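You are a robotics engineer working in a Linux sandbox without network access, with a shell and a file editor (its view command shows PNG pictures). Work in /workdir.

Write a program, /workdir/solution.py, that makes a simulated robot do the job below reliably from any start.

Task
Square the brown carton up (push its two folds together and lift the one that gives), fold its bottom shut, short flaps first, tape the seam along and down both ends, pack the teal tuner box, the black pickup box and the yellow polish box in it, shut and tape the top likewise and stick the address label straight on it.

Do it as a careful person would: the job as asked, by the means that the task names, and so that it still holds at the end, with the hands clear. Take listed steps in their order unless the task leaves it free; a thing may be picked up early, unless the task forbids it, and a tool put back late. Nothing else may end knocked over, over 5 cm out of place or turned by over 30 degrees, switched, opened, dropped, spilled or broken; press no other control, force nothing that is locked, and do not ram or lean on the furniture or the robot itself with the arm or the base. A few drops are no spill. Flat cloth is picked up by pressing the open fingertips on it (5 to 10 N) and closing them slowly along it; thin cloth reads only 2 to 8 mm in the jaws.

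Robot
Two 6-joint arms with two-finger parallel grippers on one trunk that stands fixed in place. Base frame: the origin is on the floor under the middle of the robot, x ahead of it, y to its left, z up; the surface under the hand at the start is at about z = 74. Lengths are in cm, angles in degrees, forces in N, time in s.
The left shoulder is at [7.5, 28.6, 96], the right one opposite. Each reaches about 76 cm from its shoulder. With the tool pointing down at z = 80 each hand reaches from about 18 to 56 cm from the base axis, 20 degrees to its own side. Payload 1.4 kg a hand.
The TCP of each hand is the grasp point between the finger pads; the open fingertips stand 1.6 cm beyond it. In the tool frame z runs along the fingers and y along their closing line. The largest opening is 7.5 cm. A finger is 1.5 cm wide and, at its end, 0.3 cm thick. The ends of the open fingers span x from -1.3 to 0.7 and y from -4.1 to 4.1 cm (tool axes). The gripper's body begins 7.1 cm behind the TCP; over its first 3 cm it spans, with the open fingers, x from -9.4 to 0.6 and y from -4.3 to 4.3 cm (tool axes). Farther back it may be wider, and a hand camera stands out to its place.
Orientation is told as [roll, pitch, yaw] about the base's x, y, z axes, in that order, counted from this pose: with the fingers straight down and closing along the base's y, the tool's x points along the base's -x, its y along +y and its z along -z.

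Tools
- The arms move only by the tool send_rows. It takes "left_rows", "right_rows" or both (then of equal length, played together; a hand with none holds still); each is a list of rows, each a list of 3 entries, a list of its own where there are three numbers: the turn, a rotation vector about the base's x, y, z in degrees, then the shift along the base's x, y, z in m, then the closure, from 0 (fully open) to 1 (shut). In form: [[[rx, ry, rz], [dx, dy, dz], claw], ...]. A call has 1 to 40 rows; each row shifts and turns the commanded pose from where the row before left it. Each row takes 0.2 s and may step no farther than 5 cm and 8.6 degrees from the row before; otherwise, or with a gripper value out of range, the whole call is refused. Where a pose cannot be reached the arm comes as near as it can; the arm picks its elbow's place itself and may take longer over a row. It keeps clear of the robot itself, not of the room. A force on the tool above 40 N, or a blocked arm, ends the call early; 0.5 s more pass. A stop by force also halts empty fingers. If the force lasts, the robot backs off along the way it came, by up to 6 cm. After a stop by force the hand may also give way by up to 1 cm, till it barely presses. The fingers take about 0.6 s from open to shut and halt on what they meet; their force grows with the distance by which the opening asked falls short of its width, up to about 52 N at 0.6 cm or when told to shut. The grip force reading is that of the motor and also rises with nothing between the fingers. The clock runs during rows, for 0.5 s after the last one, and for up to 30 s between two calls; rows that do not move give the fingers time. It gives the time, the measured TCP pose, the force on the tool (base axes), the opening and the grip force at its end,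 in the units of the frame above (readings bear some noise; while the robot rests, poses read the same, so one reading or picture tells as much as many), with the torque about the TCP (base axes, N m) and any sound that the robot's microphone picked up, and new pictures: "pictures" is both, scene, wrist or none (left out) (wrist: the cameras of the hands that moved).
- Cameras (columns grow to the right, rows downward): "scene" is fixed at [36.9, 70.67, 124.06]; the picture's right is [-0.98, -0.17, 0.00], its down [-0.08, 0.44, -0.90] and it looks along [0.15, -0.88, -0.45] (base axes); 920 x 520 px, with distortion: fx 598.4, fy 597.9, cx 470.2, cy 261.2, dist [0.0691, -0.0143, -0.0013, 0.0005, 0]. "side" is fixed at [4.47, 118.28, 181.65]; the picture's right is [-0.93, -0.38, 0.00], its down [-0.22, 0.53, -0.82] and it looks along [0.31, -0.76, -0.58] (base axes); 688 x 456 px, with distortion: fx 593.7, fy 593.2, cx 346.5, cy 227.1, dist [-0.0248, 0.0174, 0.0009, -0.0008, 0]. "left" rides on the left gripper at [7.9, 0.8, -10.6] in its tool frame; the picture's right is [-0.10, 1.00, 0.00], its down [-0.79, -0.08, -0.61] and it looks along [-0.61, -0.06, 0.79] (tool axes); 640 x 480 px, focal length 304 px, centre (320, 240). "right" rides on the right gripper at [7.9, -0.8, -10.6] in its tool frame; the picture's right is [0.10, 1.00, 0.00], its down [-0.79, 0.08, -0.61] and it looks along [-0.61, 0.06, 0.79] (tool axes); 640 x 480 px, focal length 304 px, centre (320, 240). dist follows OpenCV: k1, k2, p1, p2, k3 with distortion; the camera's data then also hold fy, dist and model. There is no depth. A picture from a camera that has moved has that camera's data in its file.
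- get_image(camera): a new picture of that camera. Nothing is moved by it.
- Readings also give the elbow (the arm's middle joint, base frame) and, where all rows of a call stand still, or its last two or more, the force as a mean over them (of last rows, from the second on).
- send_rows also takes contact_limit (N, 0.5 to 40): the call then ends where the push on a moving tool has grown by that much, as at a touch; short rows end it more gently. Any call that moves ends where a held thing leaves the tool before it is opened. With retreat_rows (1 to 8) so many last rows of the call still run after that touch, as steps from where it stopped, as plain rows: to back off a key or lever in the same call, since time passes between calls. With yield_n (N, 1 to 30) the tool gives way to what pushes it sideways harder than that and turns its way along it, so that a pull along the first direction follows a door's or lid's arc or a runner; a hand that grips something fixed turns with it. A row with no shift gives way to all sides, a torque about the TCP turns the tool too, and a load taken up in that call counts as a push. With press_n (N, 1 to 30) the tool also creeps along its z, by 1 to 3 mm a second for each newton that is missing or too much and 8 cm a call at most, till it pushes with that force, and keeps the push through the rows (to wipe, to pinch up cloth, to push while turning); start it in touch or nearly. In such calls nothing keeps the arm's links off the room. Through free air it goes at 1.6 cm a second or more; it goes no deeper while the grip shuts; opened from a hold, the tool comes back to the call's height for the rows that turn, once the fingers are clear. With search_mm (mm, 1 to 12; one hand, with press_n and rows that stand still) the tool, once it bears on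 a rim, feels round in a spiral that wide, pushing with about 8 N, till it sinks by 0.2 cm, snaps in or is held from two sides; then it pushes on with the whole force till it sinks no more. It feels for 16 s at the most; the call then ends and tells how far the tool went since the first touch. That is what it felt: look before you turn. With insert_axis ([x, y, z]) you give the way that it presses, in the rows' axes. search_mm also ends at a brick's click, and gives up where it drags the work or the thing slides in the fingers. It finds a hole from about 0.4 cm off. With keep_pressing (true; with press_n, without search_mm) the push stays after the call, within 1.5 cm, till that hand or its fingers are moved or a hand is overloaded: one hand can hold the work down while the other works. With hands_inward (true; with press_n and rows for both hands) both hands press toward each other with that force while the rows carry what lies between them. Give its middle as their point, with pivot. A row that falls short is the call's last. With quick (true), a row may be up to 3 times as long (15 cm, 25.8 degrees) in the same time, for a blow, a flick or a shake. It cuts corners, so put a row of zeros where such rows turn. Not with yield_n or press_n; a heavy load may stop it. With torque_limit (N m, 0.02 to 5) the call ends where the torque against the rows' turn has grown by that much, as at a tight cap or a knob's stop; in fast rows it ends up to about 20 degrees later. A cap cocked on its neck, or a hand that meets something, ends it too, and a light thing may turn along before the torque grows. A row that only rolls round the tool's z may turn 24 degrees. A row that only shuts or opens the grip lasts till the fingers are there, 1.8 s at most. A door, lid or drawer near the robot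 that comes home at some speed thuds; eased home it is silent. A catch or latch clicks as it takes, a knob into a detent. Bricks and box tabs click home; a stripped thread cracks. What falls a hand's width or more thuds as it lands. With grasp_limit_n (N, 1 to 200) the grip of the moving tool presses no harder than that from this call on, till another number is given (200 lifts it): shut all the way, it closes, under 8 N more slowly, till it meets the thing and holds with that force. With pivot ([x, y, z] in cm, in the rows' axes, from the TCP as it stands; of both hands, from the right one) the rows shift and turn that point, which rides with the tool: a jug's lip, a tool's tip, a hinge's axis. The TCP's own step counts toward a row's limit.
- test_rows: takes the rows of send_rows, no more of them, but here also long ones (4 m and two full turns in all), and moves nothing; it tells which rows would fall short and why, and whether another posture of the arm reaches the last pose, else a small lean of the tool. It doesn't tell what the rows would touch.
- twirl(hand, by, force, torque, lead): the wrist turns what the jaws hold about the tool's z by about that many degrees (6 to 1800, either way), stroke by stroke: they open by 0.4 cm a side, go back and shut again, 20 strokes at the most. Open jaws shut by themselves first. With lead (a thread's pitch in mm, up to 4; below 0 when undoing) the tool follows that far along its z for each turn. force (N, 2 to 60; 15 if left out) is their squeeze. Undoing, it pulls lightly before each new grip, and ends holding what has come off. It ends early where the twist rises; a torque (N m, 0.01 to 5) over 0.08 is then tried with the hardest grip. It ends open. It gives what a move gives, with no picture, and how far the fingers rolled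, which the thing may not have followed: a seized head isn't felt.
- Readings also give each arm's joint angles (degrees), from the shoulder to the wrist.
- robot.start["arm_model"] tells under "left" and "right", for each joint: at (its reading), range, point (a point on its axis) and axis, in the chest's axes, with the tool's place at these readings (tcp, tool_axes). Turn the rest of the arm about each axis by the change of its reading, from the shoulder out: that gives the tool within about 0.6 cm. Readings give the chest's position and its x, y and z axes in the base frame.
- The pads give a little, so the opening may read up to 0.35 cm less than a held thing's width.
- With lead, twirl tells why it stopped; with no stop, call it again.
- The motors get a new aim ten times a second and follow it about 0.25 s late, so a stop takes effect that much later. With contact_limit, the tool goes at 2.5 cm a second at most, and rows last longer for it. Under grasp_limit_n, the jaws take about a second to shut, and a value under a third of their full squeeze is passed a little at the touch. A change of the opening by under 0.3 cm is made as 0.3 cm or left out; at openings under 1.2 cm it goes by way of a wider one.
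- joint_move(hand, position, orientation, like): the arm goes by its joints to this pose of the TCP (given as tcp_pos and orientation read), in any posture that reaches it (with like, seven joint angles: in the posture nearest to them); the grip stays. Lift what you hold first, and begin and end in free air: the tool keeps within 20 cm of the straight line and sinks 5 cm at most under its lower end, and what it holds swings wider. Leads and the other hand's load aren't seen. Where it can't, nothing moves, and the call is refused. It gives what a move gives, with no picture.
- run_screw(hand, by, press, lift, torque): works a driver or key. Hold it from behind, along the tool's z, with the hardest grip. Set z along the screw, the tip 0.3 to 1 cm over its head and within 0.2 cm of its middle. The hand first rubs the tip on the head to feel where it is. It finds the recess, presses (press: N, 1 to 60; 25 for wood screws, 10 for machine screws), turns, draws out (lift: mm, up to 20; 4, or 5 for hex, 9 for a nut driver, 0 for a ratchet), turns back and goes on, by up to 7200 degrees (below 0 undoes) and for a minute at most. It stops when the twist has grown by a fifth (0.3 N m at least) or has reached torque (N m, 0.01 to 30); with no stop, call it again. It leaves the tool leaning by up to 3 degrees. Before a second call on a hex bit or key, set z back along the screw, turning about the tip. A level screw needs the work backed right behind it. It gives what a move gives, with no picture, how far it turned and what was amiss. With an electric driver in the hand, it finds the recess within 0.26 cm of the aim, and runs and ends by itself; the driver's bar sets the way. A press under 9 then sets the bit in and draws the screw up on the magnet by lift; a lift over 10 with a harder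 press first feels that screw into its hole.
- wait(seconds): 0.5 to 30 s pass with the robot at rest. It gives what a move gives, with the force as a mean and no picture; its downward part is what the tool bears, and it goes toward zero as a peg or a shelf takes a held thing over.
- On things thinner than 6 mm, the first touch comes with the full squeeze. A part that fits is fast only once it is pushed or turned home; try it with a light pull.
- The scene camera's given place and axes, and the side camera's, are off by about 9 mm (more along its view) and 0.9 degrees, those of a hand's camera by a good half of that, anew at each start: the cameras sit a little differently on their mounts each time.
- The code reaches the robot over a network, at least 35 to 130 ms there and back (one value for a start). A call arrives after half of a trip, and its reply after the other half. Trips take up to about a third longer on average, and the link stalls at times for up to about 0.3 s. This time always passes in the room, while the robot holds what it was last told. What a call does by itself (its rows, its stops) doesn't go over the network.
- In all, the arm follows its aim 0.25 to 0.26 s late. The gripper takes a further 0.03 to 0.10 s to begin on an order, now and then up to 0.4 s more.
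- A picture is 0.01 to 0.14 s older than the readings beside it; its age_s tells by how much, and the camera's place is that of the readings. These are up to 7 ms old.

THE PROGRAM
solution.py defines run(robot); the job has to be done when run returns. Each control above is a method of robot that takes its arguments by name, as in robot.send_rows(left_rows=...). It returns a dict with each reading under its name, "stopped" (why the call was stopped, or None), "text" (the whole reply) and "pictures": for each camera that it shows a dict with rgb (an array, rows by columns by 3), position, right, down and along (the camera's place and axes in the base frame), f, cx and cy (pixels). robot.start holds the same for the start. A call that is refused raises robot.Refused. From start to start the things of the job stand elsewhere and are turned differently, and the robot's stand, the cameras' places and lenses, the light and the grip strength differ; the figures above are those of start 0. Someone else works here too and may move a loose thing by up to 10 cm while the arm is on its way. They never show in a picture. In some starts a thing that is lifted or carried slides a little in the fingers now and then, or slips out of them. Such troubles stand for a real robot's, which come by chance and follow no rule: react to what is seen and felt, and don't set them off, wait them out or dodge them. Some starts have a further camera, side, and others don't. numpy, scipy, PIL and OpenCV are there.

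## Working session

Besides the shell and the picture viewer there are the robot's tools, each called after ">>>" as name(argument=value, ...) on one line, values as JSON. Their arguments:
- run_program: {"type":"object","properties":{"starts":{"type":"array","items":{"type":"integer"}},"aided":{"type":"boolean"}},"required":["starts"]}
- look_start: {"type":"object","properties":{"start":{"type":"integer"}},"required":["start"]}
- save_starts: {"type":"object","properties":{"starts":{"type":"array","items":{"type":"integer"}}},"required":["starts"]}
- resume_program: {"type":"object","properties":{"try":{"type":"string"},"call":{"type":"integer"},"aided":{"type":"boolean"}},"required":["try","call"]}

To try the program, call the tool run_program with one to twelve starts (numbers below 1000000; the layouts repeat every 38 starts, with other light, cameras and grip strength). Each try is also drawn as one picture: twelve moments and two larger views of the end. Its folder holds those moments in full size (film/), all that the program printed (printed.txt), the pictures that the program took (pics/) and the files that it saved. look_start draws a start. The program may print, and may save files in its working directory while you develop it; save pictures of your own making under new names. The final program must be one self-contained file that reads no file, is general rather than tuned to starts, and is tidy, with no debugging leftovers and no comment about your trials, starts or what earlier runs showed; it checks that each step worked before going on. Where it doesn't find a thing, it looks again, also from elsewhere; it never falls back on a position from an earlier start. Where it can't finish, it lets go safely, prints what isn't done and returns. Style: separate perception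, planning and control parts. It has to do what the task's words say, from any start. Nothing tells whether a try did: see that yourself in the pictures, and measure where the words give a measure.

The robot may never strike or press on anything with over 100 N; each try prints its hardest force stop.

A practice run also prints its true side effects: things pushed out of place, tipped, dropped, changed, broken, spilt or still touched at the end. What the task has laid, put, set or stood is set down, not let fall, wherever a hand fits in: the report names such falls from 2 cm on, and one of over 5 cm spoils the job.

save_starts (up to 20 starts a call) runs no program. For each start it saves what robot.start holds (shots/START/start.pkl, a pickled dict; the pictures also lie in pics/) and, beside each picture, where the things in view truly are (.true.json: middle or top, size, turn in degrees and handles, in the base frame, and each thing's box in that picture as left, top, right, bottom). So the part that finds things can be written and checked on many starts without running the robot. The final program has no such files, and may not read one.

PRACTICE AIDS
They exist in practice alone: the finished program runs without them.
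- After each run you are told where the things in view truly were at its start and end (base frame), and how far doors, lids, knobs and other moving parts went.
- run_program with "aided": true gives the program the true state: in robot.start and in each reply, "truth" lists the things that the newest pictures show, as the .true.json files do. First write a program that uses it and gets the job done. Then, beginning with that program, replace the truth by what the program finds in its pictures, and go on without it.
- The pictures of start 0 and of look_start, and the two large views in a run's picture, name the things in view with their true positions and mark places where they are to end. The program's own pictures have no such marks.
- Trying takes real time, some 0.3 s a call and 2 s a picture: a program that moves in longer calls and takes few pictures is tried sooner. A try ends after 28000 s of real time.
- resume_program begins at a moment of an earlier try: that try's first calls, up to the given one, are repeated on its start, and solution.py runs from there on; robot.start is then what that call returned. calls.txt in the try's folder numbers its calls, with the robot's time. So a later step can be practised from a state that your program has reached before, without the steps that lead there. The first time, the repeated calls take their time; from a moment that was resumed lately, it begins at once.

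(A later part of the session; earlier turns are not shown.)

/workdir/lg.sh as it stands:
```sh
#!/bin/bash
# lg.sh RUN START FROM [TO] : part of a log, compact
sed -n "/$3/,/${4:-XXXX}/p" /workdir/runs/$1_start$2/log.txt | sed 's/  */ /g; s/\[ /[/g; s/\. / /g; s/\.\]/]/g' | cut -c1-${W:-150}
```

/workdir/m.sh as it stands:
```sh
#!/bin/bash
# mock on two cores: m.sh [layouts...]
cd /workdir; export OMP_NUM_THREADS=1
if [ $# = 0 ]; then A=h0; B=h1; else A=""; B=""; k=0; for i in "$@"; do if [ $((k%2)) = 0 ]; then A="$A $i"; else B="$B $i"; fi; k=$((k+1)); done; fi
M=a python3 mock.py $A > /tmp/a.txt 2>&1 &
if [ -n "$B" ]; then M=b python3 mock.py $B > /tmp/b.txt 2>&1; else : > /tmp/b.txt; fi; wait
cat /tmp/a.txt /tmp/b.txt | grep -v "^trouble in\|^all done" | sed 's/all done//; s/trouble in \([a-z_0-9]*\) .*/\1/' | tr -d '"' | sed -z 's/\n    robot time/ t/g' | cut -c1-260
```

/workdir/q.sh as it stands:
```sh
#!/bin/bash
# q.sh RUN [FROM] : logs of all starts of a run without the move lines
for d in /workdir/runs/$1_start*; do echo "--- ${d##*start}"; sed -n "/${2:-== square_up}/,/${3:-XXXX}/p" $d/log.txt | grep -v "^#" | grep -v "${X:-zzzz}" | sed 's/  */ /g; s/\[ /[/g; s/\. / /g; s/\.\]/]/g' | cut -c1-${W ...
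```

```bash
cd /workdir; X="note\|agree \[" W=130 ./q.sh 071; ./lg.sh 071 14 "== stand_up" | grep "^#" | head -9;  ./lg.sh 071 6 "spread" | grep "^#" | cut -c1-90
```

```text
--- 14
== square_up from call 52 cpu 16
 spread 36.41
 TRUE [45 5.9 78.7] 63.2 up 90 wall 32.6 B [0, 0, 0, 0] T [0, 0, 0, 0]
 SEEN [39.7 -2.8 82.3] 57.8 shear 3 agree 0.15 views 2 cpu 1.44
 TRUE [40 -2.7 82.3] 58.1 up 90 wall 85.2 B [0, 0, 1, 0] T [0, 0, 1, 0]
== stand_up from call 71 cpu 21
 facing [7 0 7] [4 6 7]
 carry [39.7 -2.8] 58 -> [40.7 1 ] 42 goal [41 2] 38 cpu 1.94
 SEEN [37.4 2.1 82.1] 79.9 shear 15 agree 0.2 views 2 cpu 1.44
 TRUE [37.5 2.3 82 ] 80.3 up 90 wall 73.2 B [0, 0, 0, 0] T [0, 0, 1, 0]
 SEEN [37.2 3.1 82.2] 80.1 shear 12 agree 0.09 views 2 cpu 1.18
 TRUE [36.9 1.8 82.3] 80.8 up 90 wall 85.2 B [0, 0, 0, 0] T [0, 0, 1, 0]
 SEEN [37 1.4 82.3] 80.8 shear 0 agree 0.18 views 2 cpu 1.05
 TRUE [37 1.9 82.3] 81.4 up 90 wall 85.9 B [0, 0, 0, 0] T [0, 0, 1, 0]
 facing [4 -7 6] [3 5 8]
 carry [37 1.4] 81 -> [41 2] 38 goal [41 2] 38 cpu 0.85
 SEEN [36.9 4.1 82.1] 82.9 shear 14 agree 0.21 views 2 cpu 1.79
 TRUE [37 4.1 82.1] 83.1 up 90 wall 74.9 B [0, 0, 0, 0] T [0, 0, 1, 0]
 SEEN [37 6.2 82.3] 83.1 shear 0 agree 0.09 views 2 cpu 1.46
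 TRUE [37 6.1 82.4] 83.7 up 90 wall 90.1 B [0, 0, 0, 0] T [0, 0, 1, 0]
 facing [4 -7 6] [4 6 7]
 carry [37 6.2] 83 -> [41 2] 38 goal [41 2] 38 cpu 1.21
 SEEN [36.7 5.5 82.1] 83.7 shear 14 agree 0.25 views 2 cpu 0.99
 TRUE [36.7 5.5 82.1] 83.7 up 90 wall 76.2 B [0, 1, 0, 0] T [0, 0, 1, 0]
 SEEN [36.2 4.5 82.3] 85.0 shear 0 agree 0.13 views 2 cpu 1.33
 TRUE [36.3 4.3 82.4] 84.9 up 90 wall 90.1 B [0, 0, 0, 0] T [0, 0, 1, 0]
!! TROUBLE the hands do not get hold of it ['stand_up:2239']
 TRUE [36.3 4.3 82.4] 84.9 up 90 wall 90.1 B [0, 0, 0, 0] T [0, 0, 1, 0]
--- 2
== square_up from call 52 cpu 16
 spread 36.38
 TRUE [46.4 6 78.8] 106.8 up 90 wall 33.4 B [0, 0, 0, 0] T [0, 0, 0, 0]
!! TROUBLE a place is out of the right arm's reach ['square_up:2232', 'square:1882', 'go:1869', 'move:1635', 'play:1599', 'command
 TRUE [46.4 6 78.8] 106.8 up 90 wall 33.4 B [0, 0, 0, 0] T [0, 0, 0, 0]
--- 3
== square_up from call 52 cpu 16
 spread 36.3
 TRUE [52.4 3.5 78.8] 71.9 up 90 wall 33.5 B [0, 0, 0, 0] T [0, 0, 0, 0]
!! TROUBLE a place is out of the left arm's reach ['square_up:2232', 'square:1883', 'go:1869', 'move:1635', 'play:1599', 'commands
 TRUE [49.7 -0.8 81.8] 67.0 up 88 wall 133.2 B [0, 0, 2, 0] T [0, 0, 0, 0]
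--- 6
== square_up from call 52 cpu 16
 spread 36.4
 TRUE [46.2 3.2 78.6] 99.2 up 90 wall 32.2 B [0, 0, 0, 0] T [0, 0, 0, 0]
 SEEN [46.7 0 82.3] 94.0 shear 0 agree 0.16 views 2 cpu 0.97
 TRUE [46.5 0.8 82.3] 94.0 up 90 wall 84.0 B [0, 0, 1, 0] T [1, 0, 1, -1]
== stand_up from call 69 cpu 18
 facing [6 -6 6] [3 5 8]
 carry [46.7 0 ] 94 -> [41 2] 38 goal [41 2] 38 cpu 0.72
 SEEN [46.6 -0.2 81.6] 93.5 shear 24 agree 0.27 views 2 cpu 1.02
 TRUE [46.6 -0.2 81.6] 93.4 up 90 wall 64.5 B [0, 0, 1, 0] T [1, 0, 1, -1]
 SEEN [44.2 4.7 82.3] 88.8 shear 0 agree 0.06 views 2 cpu 1.41
 TRUE [45.8 10.7 80.6] 88.9 up 90 wall 51.0 B [0, 0, 1, 0] T [1, 0, 1, -1]
 SEEN [45.8 10.8 80.6] 89.5 shear 38 agree 0.2 views 4 cpu 7.12
 TRUE [45.8 10.7 80.6] 88.9 up 90 wall 51.0 B [0, 0, 1, 0] T [1, 0, 1, -1]
!! TROUBLE the right hand has no room to work ['stand_up:2238', 'true_up:1894', 'plan_bending:1106', 'choose:984']
 TRUE [45.8 10.7 80.6] 88.9 up 90 wall 51.0 B [0, 0, 1, 0] T [1, 0, 1, -1]
#72 t138 l [44.8 11.5 81.2] F1 g0.0 w 85.2 
#73 t144 r [29.2 -13.4 81.2] F2 g0.0 w 85.2 
#74 t145 l [43.4 9.5 81.2] F3 g0.0 r [30.3 -11.4 81.1] F2 g0.0 w 85.2 
#75 t146 l [43.5 9.7 81.5] F3 g0.0 r [30.1 -11.5 81.1] F3 g0.0 w 85.2 
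#76 t148 l [42.7 9.2 81.9] F8 g0.0 r [30.5 -10.8 81.3] F10 g0.0 w 83.7 
#77 t150 l [42.3 9.1 91.5] F5 g0.0 r [31 -10.9 91 ] F4 g0.0 w 72.7 
#78 t153 l [45.3 9.1 95 ] F3 g0.0 r [32.1 -8.5 94.6] F3 g0.0 w 65.1 
#79 t155 l [48.4 11.6 94.3] F6 g0.0 r [29 -11.4 93.2] F2 g0.0 w 73.2 
#80 t157 l [33.4 9.5 100.1] F2 g0.0 w 73.2 
#62 t107 l [45.9 13.7 75.7] F3 g0.0 r [47.4 3 88.8] F10 g7.5 w 133.2 
#63 t110 l [44.6 28.4 91 ] F5 g0.0 r [48 1.6 88.6] F3 g7.5 w 122.6 
#64 t113 r [49.4 8.6 85.9] F27 g7.46 w 135.1 
#65 t119 r [50.7 -7.5 95.5] F2 g7.5 w 84.0 
#66 t121 l [41.5 12.3 100.6] F1 g0.0 w 84.0 
#68 t124 r [41.4 -10.5 100.9] F4 g7.5 w 84.0 
#70 t131 l [42.2 14.8 81.7] F1 g0.0 w 84.0 
#71 t134 r [44.5 -14.8 81.7] F2 g0.0 w 84.0 
#72 t136 l [42.4 12.4 81.7] F3 g0.0 r [44.2 -12.5 81.7] F1 g0.0 w 82.9 
#73 t138 l [42.1 10.7 82.7] F4 g0.0 r [43.9 -11.7 81.8] F5 g0.0 w 65.5 
#74 t140 l [42.1 14.8 81.8] F5 g0.0 r [44.3 -14.8 81.6] F2 g0.0 w 64.5 
#75 t145 l [41.3 11.4 100.7] F1 g0.0 w 64.5 
#77 t149 r [41.2 -11.3 100.8] F3 g0.0 w 64.5 
#79 t152 r [46 -7.5 94.3] F1 g7.5 w 64.5 
#80 t157 r [44.3 4 87.2] F8 g7.49 w 47.7 right hand out of reach, approached as far as the
#81 t157 r [44.3 4 87.2] F6 g7.5 w 47.7 right hand out of reach, approached as far as the 
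#82 t159 l [40.9 14.6 100.7] F1 g0.0 w 47.7 
#84 t161 r [41 -8 100.6] F4 g7.5 w 51.0 
#86 t164 l [32.3 7.4 106.4] F2 g0.0 w 51.0 
#88 t166 r [32.3 -1.1 106.1] F2 g7.5 w 51.0 
```

```bash
cd /workdir; ls; wc -l src/*.py
```

```text
__pycache__
b.sh
build.sh
crop.py
dev.py
ed.py
exp
l.sh
last.sh
lg.sh
log.txt
lt.sh
m.sh
mock.py
mock_more.py
mont.py
pics
q.sh
runs
shots
solution.py
src
start0
tools_summary.py
   159 src/a_kin.py
    94 src/b_body.py
   180 src/c_calib.py
   101 src/c_view.py
    83 src/d_things.py
   100 src/e_fit.py
   141 src/e_things.py
    81 src/f2_asquare.py
   127 src/f2_boxes.py
    67 src/f2_clamp.py
    95 src/f2_flaps.py
   115 src/f2_gun.py
   188 src/f_plan.py
   168 src/g_ctl.py
   143 src/g_eyes.py
   132 src/h1_carton.py
    69 src/h2_folding.py
    81 src/h3_taping.py
    90 src/h4_packing.py
    55 src/h9_job.py
   104 src/x_dev.py
  2373 total
```

```bash
cd /workdir
cat src/a_kin.py src/b_body.py src/d_things.py
```

```text
import functools
import itertools
import math
import numpy as np
import cv2
from scipy.spatial.distance import cdist
from scipy.spatial.transform import Rotation
from scipy.optimize import least_squares

# ---------------------------------------------------------------- geometry

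X, Y, Z = np.eye(3)
TABLE_Z = 74.0
TOOL_DOWN = np.diag([-1.0, 1.0, -1.0])


def vec(*values):
    return np.array(values, float)


def unit(v):
    return np.asarray(v, float) / np.linalg.norm(v)


def turn(axis, degrees):
    x, y, z = axis
    n = math.sqrt(x * x + y * y + z * z)
    x, y, z = x / n, y / n, z / n
    c, s = math.cos(math.radians(degrees)), math.sin(math.radians(degrees))
    k = 1 - c
    return np.array([[c + x * x * k, x * y * k - z * s, x * z * k + y * s],
                     [x * y * k + z * s, c + y * y * k, y * z * k - x * s],
                     [x * z * k - y * s, y * z * k + x * s, c + z * z * k]])


def rotvec(R):
    return Rotation.from_matrix(R).as_rotvec(degrees=True)


def from_rotvec(v):
    return Rotation.from_rotvec(v, degrees=True).as_matrix()


def from_rpy(rpy):
    return Rotation.from_euler("xyz", rpy, degrees=True).as_matrix() @ TOOL_DOWN


def to_rpy(R):
    return Rotation.from_matrix(R @ TOOL_DOWN).as_euler("xyz", degrees=True)


def tool_axes(along, camera_side):
    """Tool orientation with the fingers along one direction and the camera toward another."""
    z = unit(along)
    x = unit(camera_side - z * np.dot(camera_side, z))
    return np.column_stack([x, np.cross(z, x), z])


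def wrap(degrees, period=360.0):
    return (degrees + period / 2) % period - period / 2


class Pose:
    """A rigid frame: position in cm and rotation matrix."""

    def __init__(self, p=(0, 0, 0), R=None):
        self.p = np.array(p, float)
        self.R = np.eye(3) if R is None else np.array(R, float)

    def __matmul__(self, other):
        return Pose(self.p + self.R @ other.p, self.R @ other.R)

    def __call__(self, *points):
        pts = np.asarray(points[0] if len(points) == 1 else points, float)
        return pts @ self.R.T + self.p

    def inv(self):
        return Pose(-self.R.T @ self.p, self.R.T)

    def shifted(self, d):
        return Pose(self.p + d, self.R)

    def advanced(self, d):
        return Pose(self.p + self.R[:, 2] * d, self.R)

    def turned(self, axis, degrees, about=None):
        T = turn(axis, degrees)
        about = self.p if about is None else about
        return Pose(about + T @ (self.p - about), T @ self.R)

    def toward(self, other, s):
        return Pose(self.p + s * (other.p - self.p), from_rotvec(s * rotvec(other.R @ self.R.T)) @ self.R)

    def gap(self, other):
        return np.linalg.norm(self.p - other.p), np.linalg.norm(rotvec(other.R @ self.R.T))

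    @property
    def yaw(self):
        return math.degrees(math.atan2(self.R[1, 0], self.R[0, 0]))


# ---------------------------------------------------------------- arm kinematics

JOINT_LOW = vec(-148, -88, 2, -88, 2, -118)
JOINT_HIGH = vec(173, 118, 175, 88, 178, 118)
SHOULDER_OUT, SHOULDER_Z, UPPER_ARM, FOREARM, FOREARM_BEND, WRIST_LINK = 2.0, 96.0, 26.4, 25.22, 13.76, 7.4
WRIST_IN_TOOL = vec(-4.4, 0.0, -16.65)
SIDE = {"left": 1.0, "right": -1.0}


def arm_base(hand):
    return vec(6.0, 30.0 * SIDE[hand], SHOULDER_Z)


def arm_points(hand, q):
    """Shoulder, elbow, the two wrist joints and the tool pose at the joint angles q."""
    s = SIDE[hand]
    heading = turn(Z, -s * q[0])
    shoulder = arm_base(hand) + heading @ X * SHOULDER_OUT
    elbow = shoulder + heading @ turn(Y, q[1]) @ Z * UPPER_ARM
    wrist = elbow + heading @ turn(Y, q[1] + q[2] - FOREARM_BEND) @ Z * FOREARM
    link = heading @ turn(Y, q[1] + q[2] + q[3])
    centre = wrist + link @ Z * WRIST_LINK
    R = link @ turn(X, -s * (q[4] - 90)) @ turn(Z, -s * q[5])
    return shoulder, elbow, wrist, centre, Pose(centre - R @ WRIST_IN_TOOL, R)


def forward(hand, q):
    return arm_points(hand, q)[-1]


def inverse(hand, pose):
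    """Joint angles of the elbow-up posture for a tool pose, or None beyond the arm's length."""
    s = SIDE[hand]
    w = pose(WRIST_IN_TOOL) - arm_base(hand)
    azimuth = math.degrees(math.atan2(w[1], w[0]))
    local = turn(Z, -azimuth) @ pose.R
    pitch = math.degrees(math.atan2(local[0, 2], local[2, 2])) % 360
    rest = turn(Y, -pitch) @ local
    swing = math.degrees(math.atan2(-rest[1, 2], rest[2, 2]))
    roll = math.degrees(math.atan2(-rest[0, 1], rest[0, 0]))
    r = math.hypot(w[0], w[1]) - SHOULDER_OUT - WRIST_LINK * math.sin(math.radians(pitch))
    h = w[2] - WRIST_LINK * math.cos(math.radians(pitch))
    c = (r * r + h * h - UPPER_ARM ** 2 - FOREARM ** 2) / (2 * UPPER_ARM * FOREARM)
    if abs(c) > 1:
        return None
    bend = math.acos(c)
    q2 = math.degrees(math.atan2(r, h) - math.atan2(FOREARM * math.sin(bend), UPPER_ARM + FOREARM * c))
    q3 = math.degrees(bend) + FOREARM_BEND
    return vec(-s * azimuth, q2, q3, pitch - q2 - q3, 90 - s * swing, -s * roll)


def joint_margin(hand, pose):
    """Degrees by which a pose stays inside the joint ranges (5 for each cm of reach left); negative beyond them."""
    q = inverse(hand, pose)
    if q is None:
        return -90.0
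    stretch = 5 * (UPPER_ARM + FOREARM) * (1 - math.cos(math.radians(q[2] - FOREARM_BEND) / 2))
    return float(min((q - JOINT_LOW).min(), (JOINT_HIGH - q).min(), stretch))


# ---------------------------------------------------------------- the robot's shape

FINGER_PROFILE = vec((-6.6, -5.0, -3.5, -2.1, -0.8, 0.4, 1.6), (-9.5, -7.6, -5.6, -4.3, -3.0, -2.1, -1.3),
                     (2.4, 2.2, 1.6, 1.1, 0.63, 0.45, 0.25))
FINGER_SECTIONS = [(z, *(np.interp(z, FINGER_PROFILE[0], row) for row in FINGER_PROFILE[1:])) for z in np.linspace(1.6, -6.6, 12)]
FINGER_OUTLINE = np.array([(x, side * depth, z, side / 2) for z, low, thick in FINGER_SECTIONS
                           for x in np.linspace(low, 0.7, int(2.6 - low / 4)) for depth in (0.0, thick) for side in (-1, 1)])
HOUSING = np.array(
    [(x, y, z) for x in np.linspace(-9.4, 0.6, 9) for y in np.linspace(-4.3, 4.3, 8) for z in (-7.1, -8.6, -10.1)
     if abs(y) > 4 or abs(x + 4.4) > 4]
    + [(-4.4 + 3 * math.cos(a), 3 * math.sin(a), z) for a in np.arange(8) * math.pi / 4 for z in (-12.5, -15, -17.5, -20)]
    + [(x, y, z) for x, z in ((9.6, -11.0), (8.3, -9.5), (8.3, -12.6), (6.8, -11.0)) for y in (-1.8, -0.6, 0.6, 1.8)]
    + [(x, 0.0, -11.0) for x in (1.8, 3.0, 4.2, 5.4)])
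HAND_BULK = np.array([(-6.5, 0, -8.6, 4.6), (-2.0, 0, -8.6, 4.6), (-4.4, 0, -14, 3.5), (8.3, 0, -11, 2.3), (4, 0, -11, 2)])
FOREARM_BULK = np.array([(0, y, 0, 5.0) for y in (-3.8, 0, 3.8)] + [(-6, y, 2.5, 3.4) for y in (-1.5, 1.5)]
                        + [(-6, 0, z, 3.5) for z in (6, 9, 12, 15, 18, 21)])
WRIST_BULK = np.array([(0, 0, 0, 4.2), (-3, 0, 4, 3.6), (0, 0, WRIST_LINK, 3.3), (-4, 0, WRIST_LINK, 3.5), (-7, 0, WRIST_LINK, 3.6)])
FULL_GAP = 7.5
FINGERTIP = vec(-0.3, 0.0, 1.6)
FINGER_TAPER = np.maximum(1.0, 6.0 / (1.601 - FINGER_OUTLINE[:, 2]))


class Block:
    """An oriented box: the pose of its middle and its size."""

    def __init__(self, pose, size):
        self.pose = pose
        self.size = np.array(size, float)

    def on(self, pose):
        return type(self)(pose @ self.pose, self.size)

    def corners(self):
        return self.pose(np.array(list(itertools.product((-0.5, 0.5), repeat=3))) * self.size)

    def distances(self, points):
        """Signed distances of points."""
        d = np.abs((points - self.pose.p) @ self.pose.R) - self.size / 2
        return np.sqrt((np.maximum(d, 0) ** 2).sum(axis=-1)) + np.minimum(d.max(axis=-1), 0)

    def crossed(self, points, eye):
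        """Whether the block lies between points and an eye."""
        start, half = (points - self.pose.p) @ self.pose.R, np.maximum(self.size / 2 - 0.03, 0.005)
        way = (eye - self.pose.p) @ self.pose.R - start + 1e-9
        near, far = (-np.sign(way) * half - start) / way, (np.sign(way) * half - start) / way
        return np.maximum(near.max(axis=1), 0) < np.minimum(far.min(axis=1), 1)


class Drum(Block):
    """The cylinder that stands in a block."""

    def distances(self, points):
        local = (points - self.pose.p) @ self.pose.R
        out, up = np.hypot(local[..., 0], local[..., 1]) - self.size[0] / 2, np.abs(local[..., 2]) - self.size[2] / 2
        return np.hypot(np.maximum(out, 0), np.maximum(up, 0)) + np.minimum(np.maximum(out, up), 0)


CARRIAGE = Block(Pose((-4.3, 0, -8.15)), (10.2, 10.6, 3.7))


def placed(balls, pose):
    return np.column_stack([pose(balls[:, :3]), balls[:, 3]])


class Posture:
    """An arm at given joint angles: its outline, and balls that fill it."""

    def __init__(self, hand, q, gap, load=None):
        self.hand, self.q = hand, q
        shoulder, elbow, wrist, centre, self.tool = arm_points(hand, q)
        forearm = Pose(elbow, turn(Z, -SIDE[hand] * q[0]) @ turn(Y, q[1] + q[2]))
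        link = Pose(wrist, forearm.R @ turn(Y, q[3]))
        links = np.vstack([placed(FOREARM_BULK, forearm), placed(WRIST_BULK, link)])
        fingers = FINGER_OUTLINE[:, :3] + np.outer(FINGER_OUTLINE[:, 3], Y * gap)
        points = self.tool(np.vstack([fingers, HOUSING]))
        load = np.zeros((0, 4)) if load is None else load
        hand_balls, load = placed(HAND_BULK, self.tool), placed(load, self.tool)
        self.upper_arm = np.array([(*(shoulder + (elbow - shoulder) * t), 4.0) for t in np.linspace(-0.2, 0.9, 9)])
        self.outline = np.vstack([np.column_stack([points, np.zeros(len(points))]), links, load])
        self.front = np.vstack([np.column_stack([points[:len(fingers)], np.full(len(fingers), 0.1)]), hand_balls, load])
        self.bulk = np.vstack([self.front, links, self.upper_arm])


class Sweep:
    """The space that an arm fills in several postures."""

    def __init__(self, postures):
        self.bulk = np.vstack([posture.bulk for posture in postures])


def ball_gap(some, others):
    return float((cdist(some[:, :3], others[:, :3]) - some[:, None, 3] - others[None, :, 3]).min())


# ---------------------------------------------------------------- the things' shapes

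CARTON, GUN, LABEL = "brown carton", "tape gun", "address label"
CARD = 0.34
FLAP = 8.1
WALL_HALF = vec(11.17, 8.17)
HINGE_HEIGHT = (4.7, 5.1)
SHUT_HEIGHT = HINGE_HEIGHT[1] + CARD / 2
OPEN_HEIGHT = HINGE_HEIGHT[1] + FLAP
LEFT_FOLD, CREASE, RIGHT_FOLD = -11.0, 11.0, 27.0
FLAT_CARTON = Block(Pose(((LEFT_FOLD + RIGHT_FOLD) / 2, 0, 0.6)), (RIGHT_FOLD - LEFT_FOLD, 2 * OPEN_HEIGHT, 1.2))


class Carton:
    """The opened carton. Its frame lies in the middle of the walls, x along the seam and z toward the upper end.
    With shear, the long wall on the side of y is ahead of the other."""

    def __init__(self, pose, shear=0.0, below=OPEN_HEIGHT):
        self.pose, self.shear, self.below = pose, shear, below

    @property
    def ground(self):
        return self.pose @ Pose(-Z * self.below)

    def wall(self, axis, side):
        """Frame in the middle of a wall, y upward and z out of it. Axis 0 has the short walls."""
        skew = turn(Z, -self.shear)
        middle, out = (X * side * WALL_HALF[0], skew @ X * side) if axis == 0 else (skew @ Y * side * WALL_HALF[1], Y * side)
        return self.pose @ Pose(middle, np.column_stack([np.cross(Z, out), Z, out]))

    def flap(self, axis, side, angle):
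        """Frame on an upper flap's hinge, y along the flap and z out of its outer face."""
        return self.wall(axis, side) @ Pose(Y * HINGE_HEIGHT[axis], turn(X, -angle))

    def flap_block(self, axis, side, angle):
        return Block(self.flap(axis, side, angle) @ Pose((0, FLAP / 2, 0)), (2 * WALL_HALF[1 - axis] - 2 * CARD, FLAP, CARD))

    def wall_block(self, axis, side):
        """A wall, with its lower flap while that is open."""
        low = min(self.below, HINGE_HEIGHT[axis] + FLAP)
        return Block(self.wall(axis, side) @ Pose(Y * (HINGE_HEIGHT[axis] - low) / 2), (2 * WALL_HALF[1 - axis], HINGE_HEIGHT[axis] + low, CARD))

    def blocks(self, short=0.0, long=0.0):
        """Walls and upper flaps, these folded in by the given angles (one for both, or one for each side)."""
        return [block for axis, angles in enumerate((short, long)) for side, angle in zip((1, -1), np.broadcast_to(angles, 2))
                for block in (self.wall_block(axis, side), self.flap_block(axis, side, angle))]

    def hull(self, above=OPEN_HEIGHT):
        size = 2 * WALL_HALF + CARD + (2 * WALL_HALF[1] * abs(math.sin(math.radians(self.shear))), 0)
        return Block(self.pose @ Pose((0, 0, (above - self.below) / 2)), (*size, above + self.below))


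def standing(frame, below, shear=0.0):
    """The carton as it stands on a level frame."""
    return Carton(frame @ Pose(Z * below), shear, below)


def lying_tube(flat, angle):
    """The carton as it lies on its front wall, with the side walls raised by an angle. Its bottom is the upper end."""
    rise = turn(Y, -angle) @ X * WALL_HALF[1]
    return Carton(flat @ Pose(rise + Z * CARD / 2, turn(X, 90)), 90 - angle)


ROLL = vec(3.7, 0.9, 0.0)
ROLLER = vec(14.15, -5.05, 0.0)
ROLLER_RADIUS = 1.2
GUN_WIDTH = 5.8
GUN_WEIGHT = 3.0
GUN_MIDDLE = vec(0.5, -1.0, 0.0)
HANDLE_Y = -1.7
GUN_BALLS = np.array([(*(ROLL + turn(Z, a) @ X * 3.3 + Z * z), 2.1) for a in range(0, 360, 45) for z in (-1, 1)]
                     + [(x, HANDLE_Y, 0, 1.7) for x in (-14, -11.5, -9, -6.5, -4)]
                     + [(x, y, z, 1.3) for x, y in ((14.15, -5.05), (12.7, -2.8), (10.5, -4)) for z in (-1.6, 1.6)])
GUN_BLOCKS = [Drum(Pose(ROLL - Z * 0.2), (10.8, 10.8, 5.4)), Block(Pose((11.8, -3.6, -0.2)), (7.2, 5.4, 5.4)),
              Block(Pose((2, -2.5, -2.4)), (12, 5, 1)), Block(Pose((-8.7, HANDLE_Y, 0)), (13, 2.1, 3.0))]

BOXES = {"teal tuner box": vec(11.0, 5.5, 4.0), "black pickup box": vec(11.5, 5.0, 3.5), "yellow polish box": vec(8.5, 4.0, 3.5)}
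LABEL_SIZE = vec(11.4, 7.6, 0.02)
LABEL_HEIGHT = 7.5
FEEDER = Block(Pose((2.8, 0, -3.8)), (10.8, 11.6, 7.4))
LEAFLET = Block(Pose(R=turn(Y, 30)) @ Pose((0.2, 0, 15.4)), (0.4, 42, 30))
```

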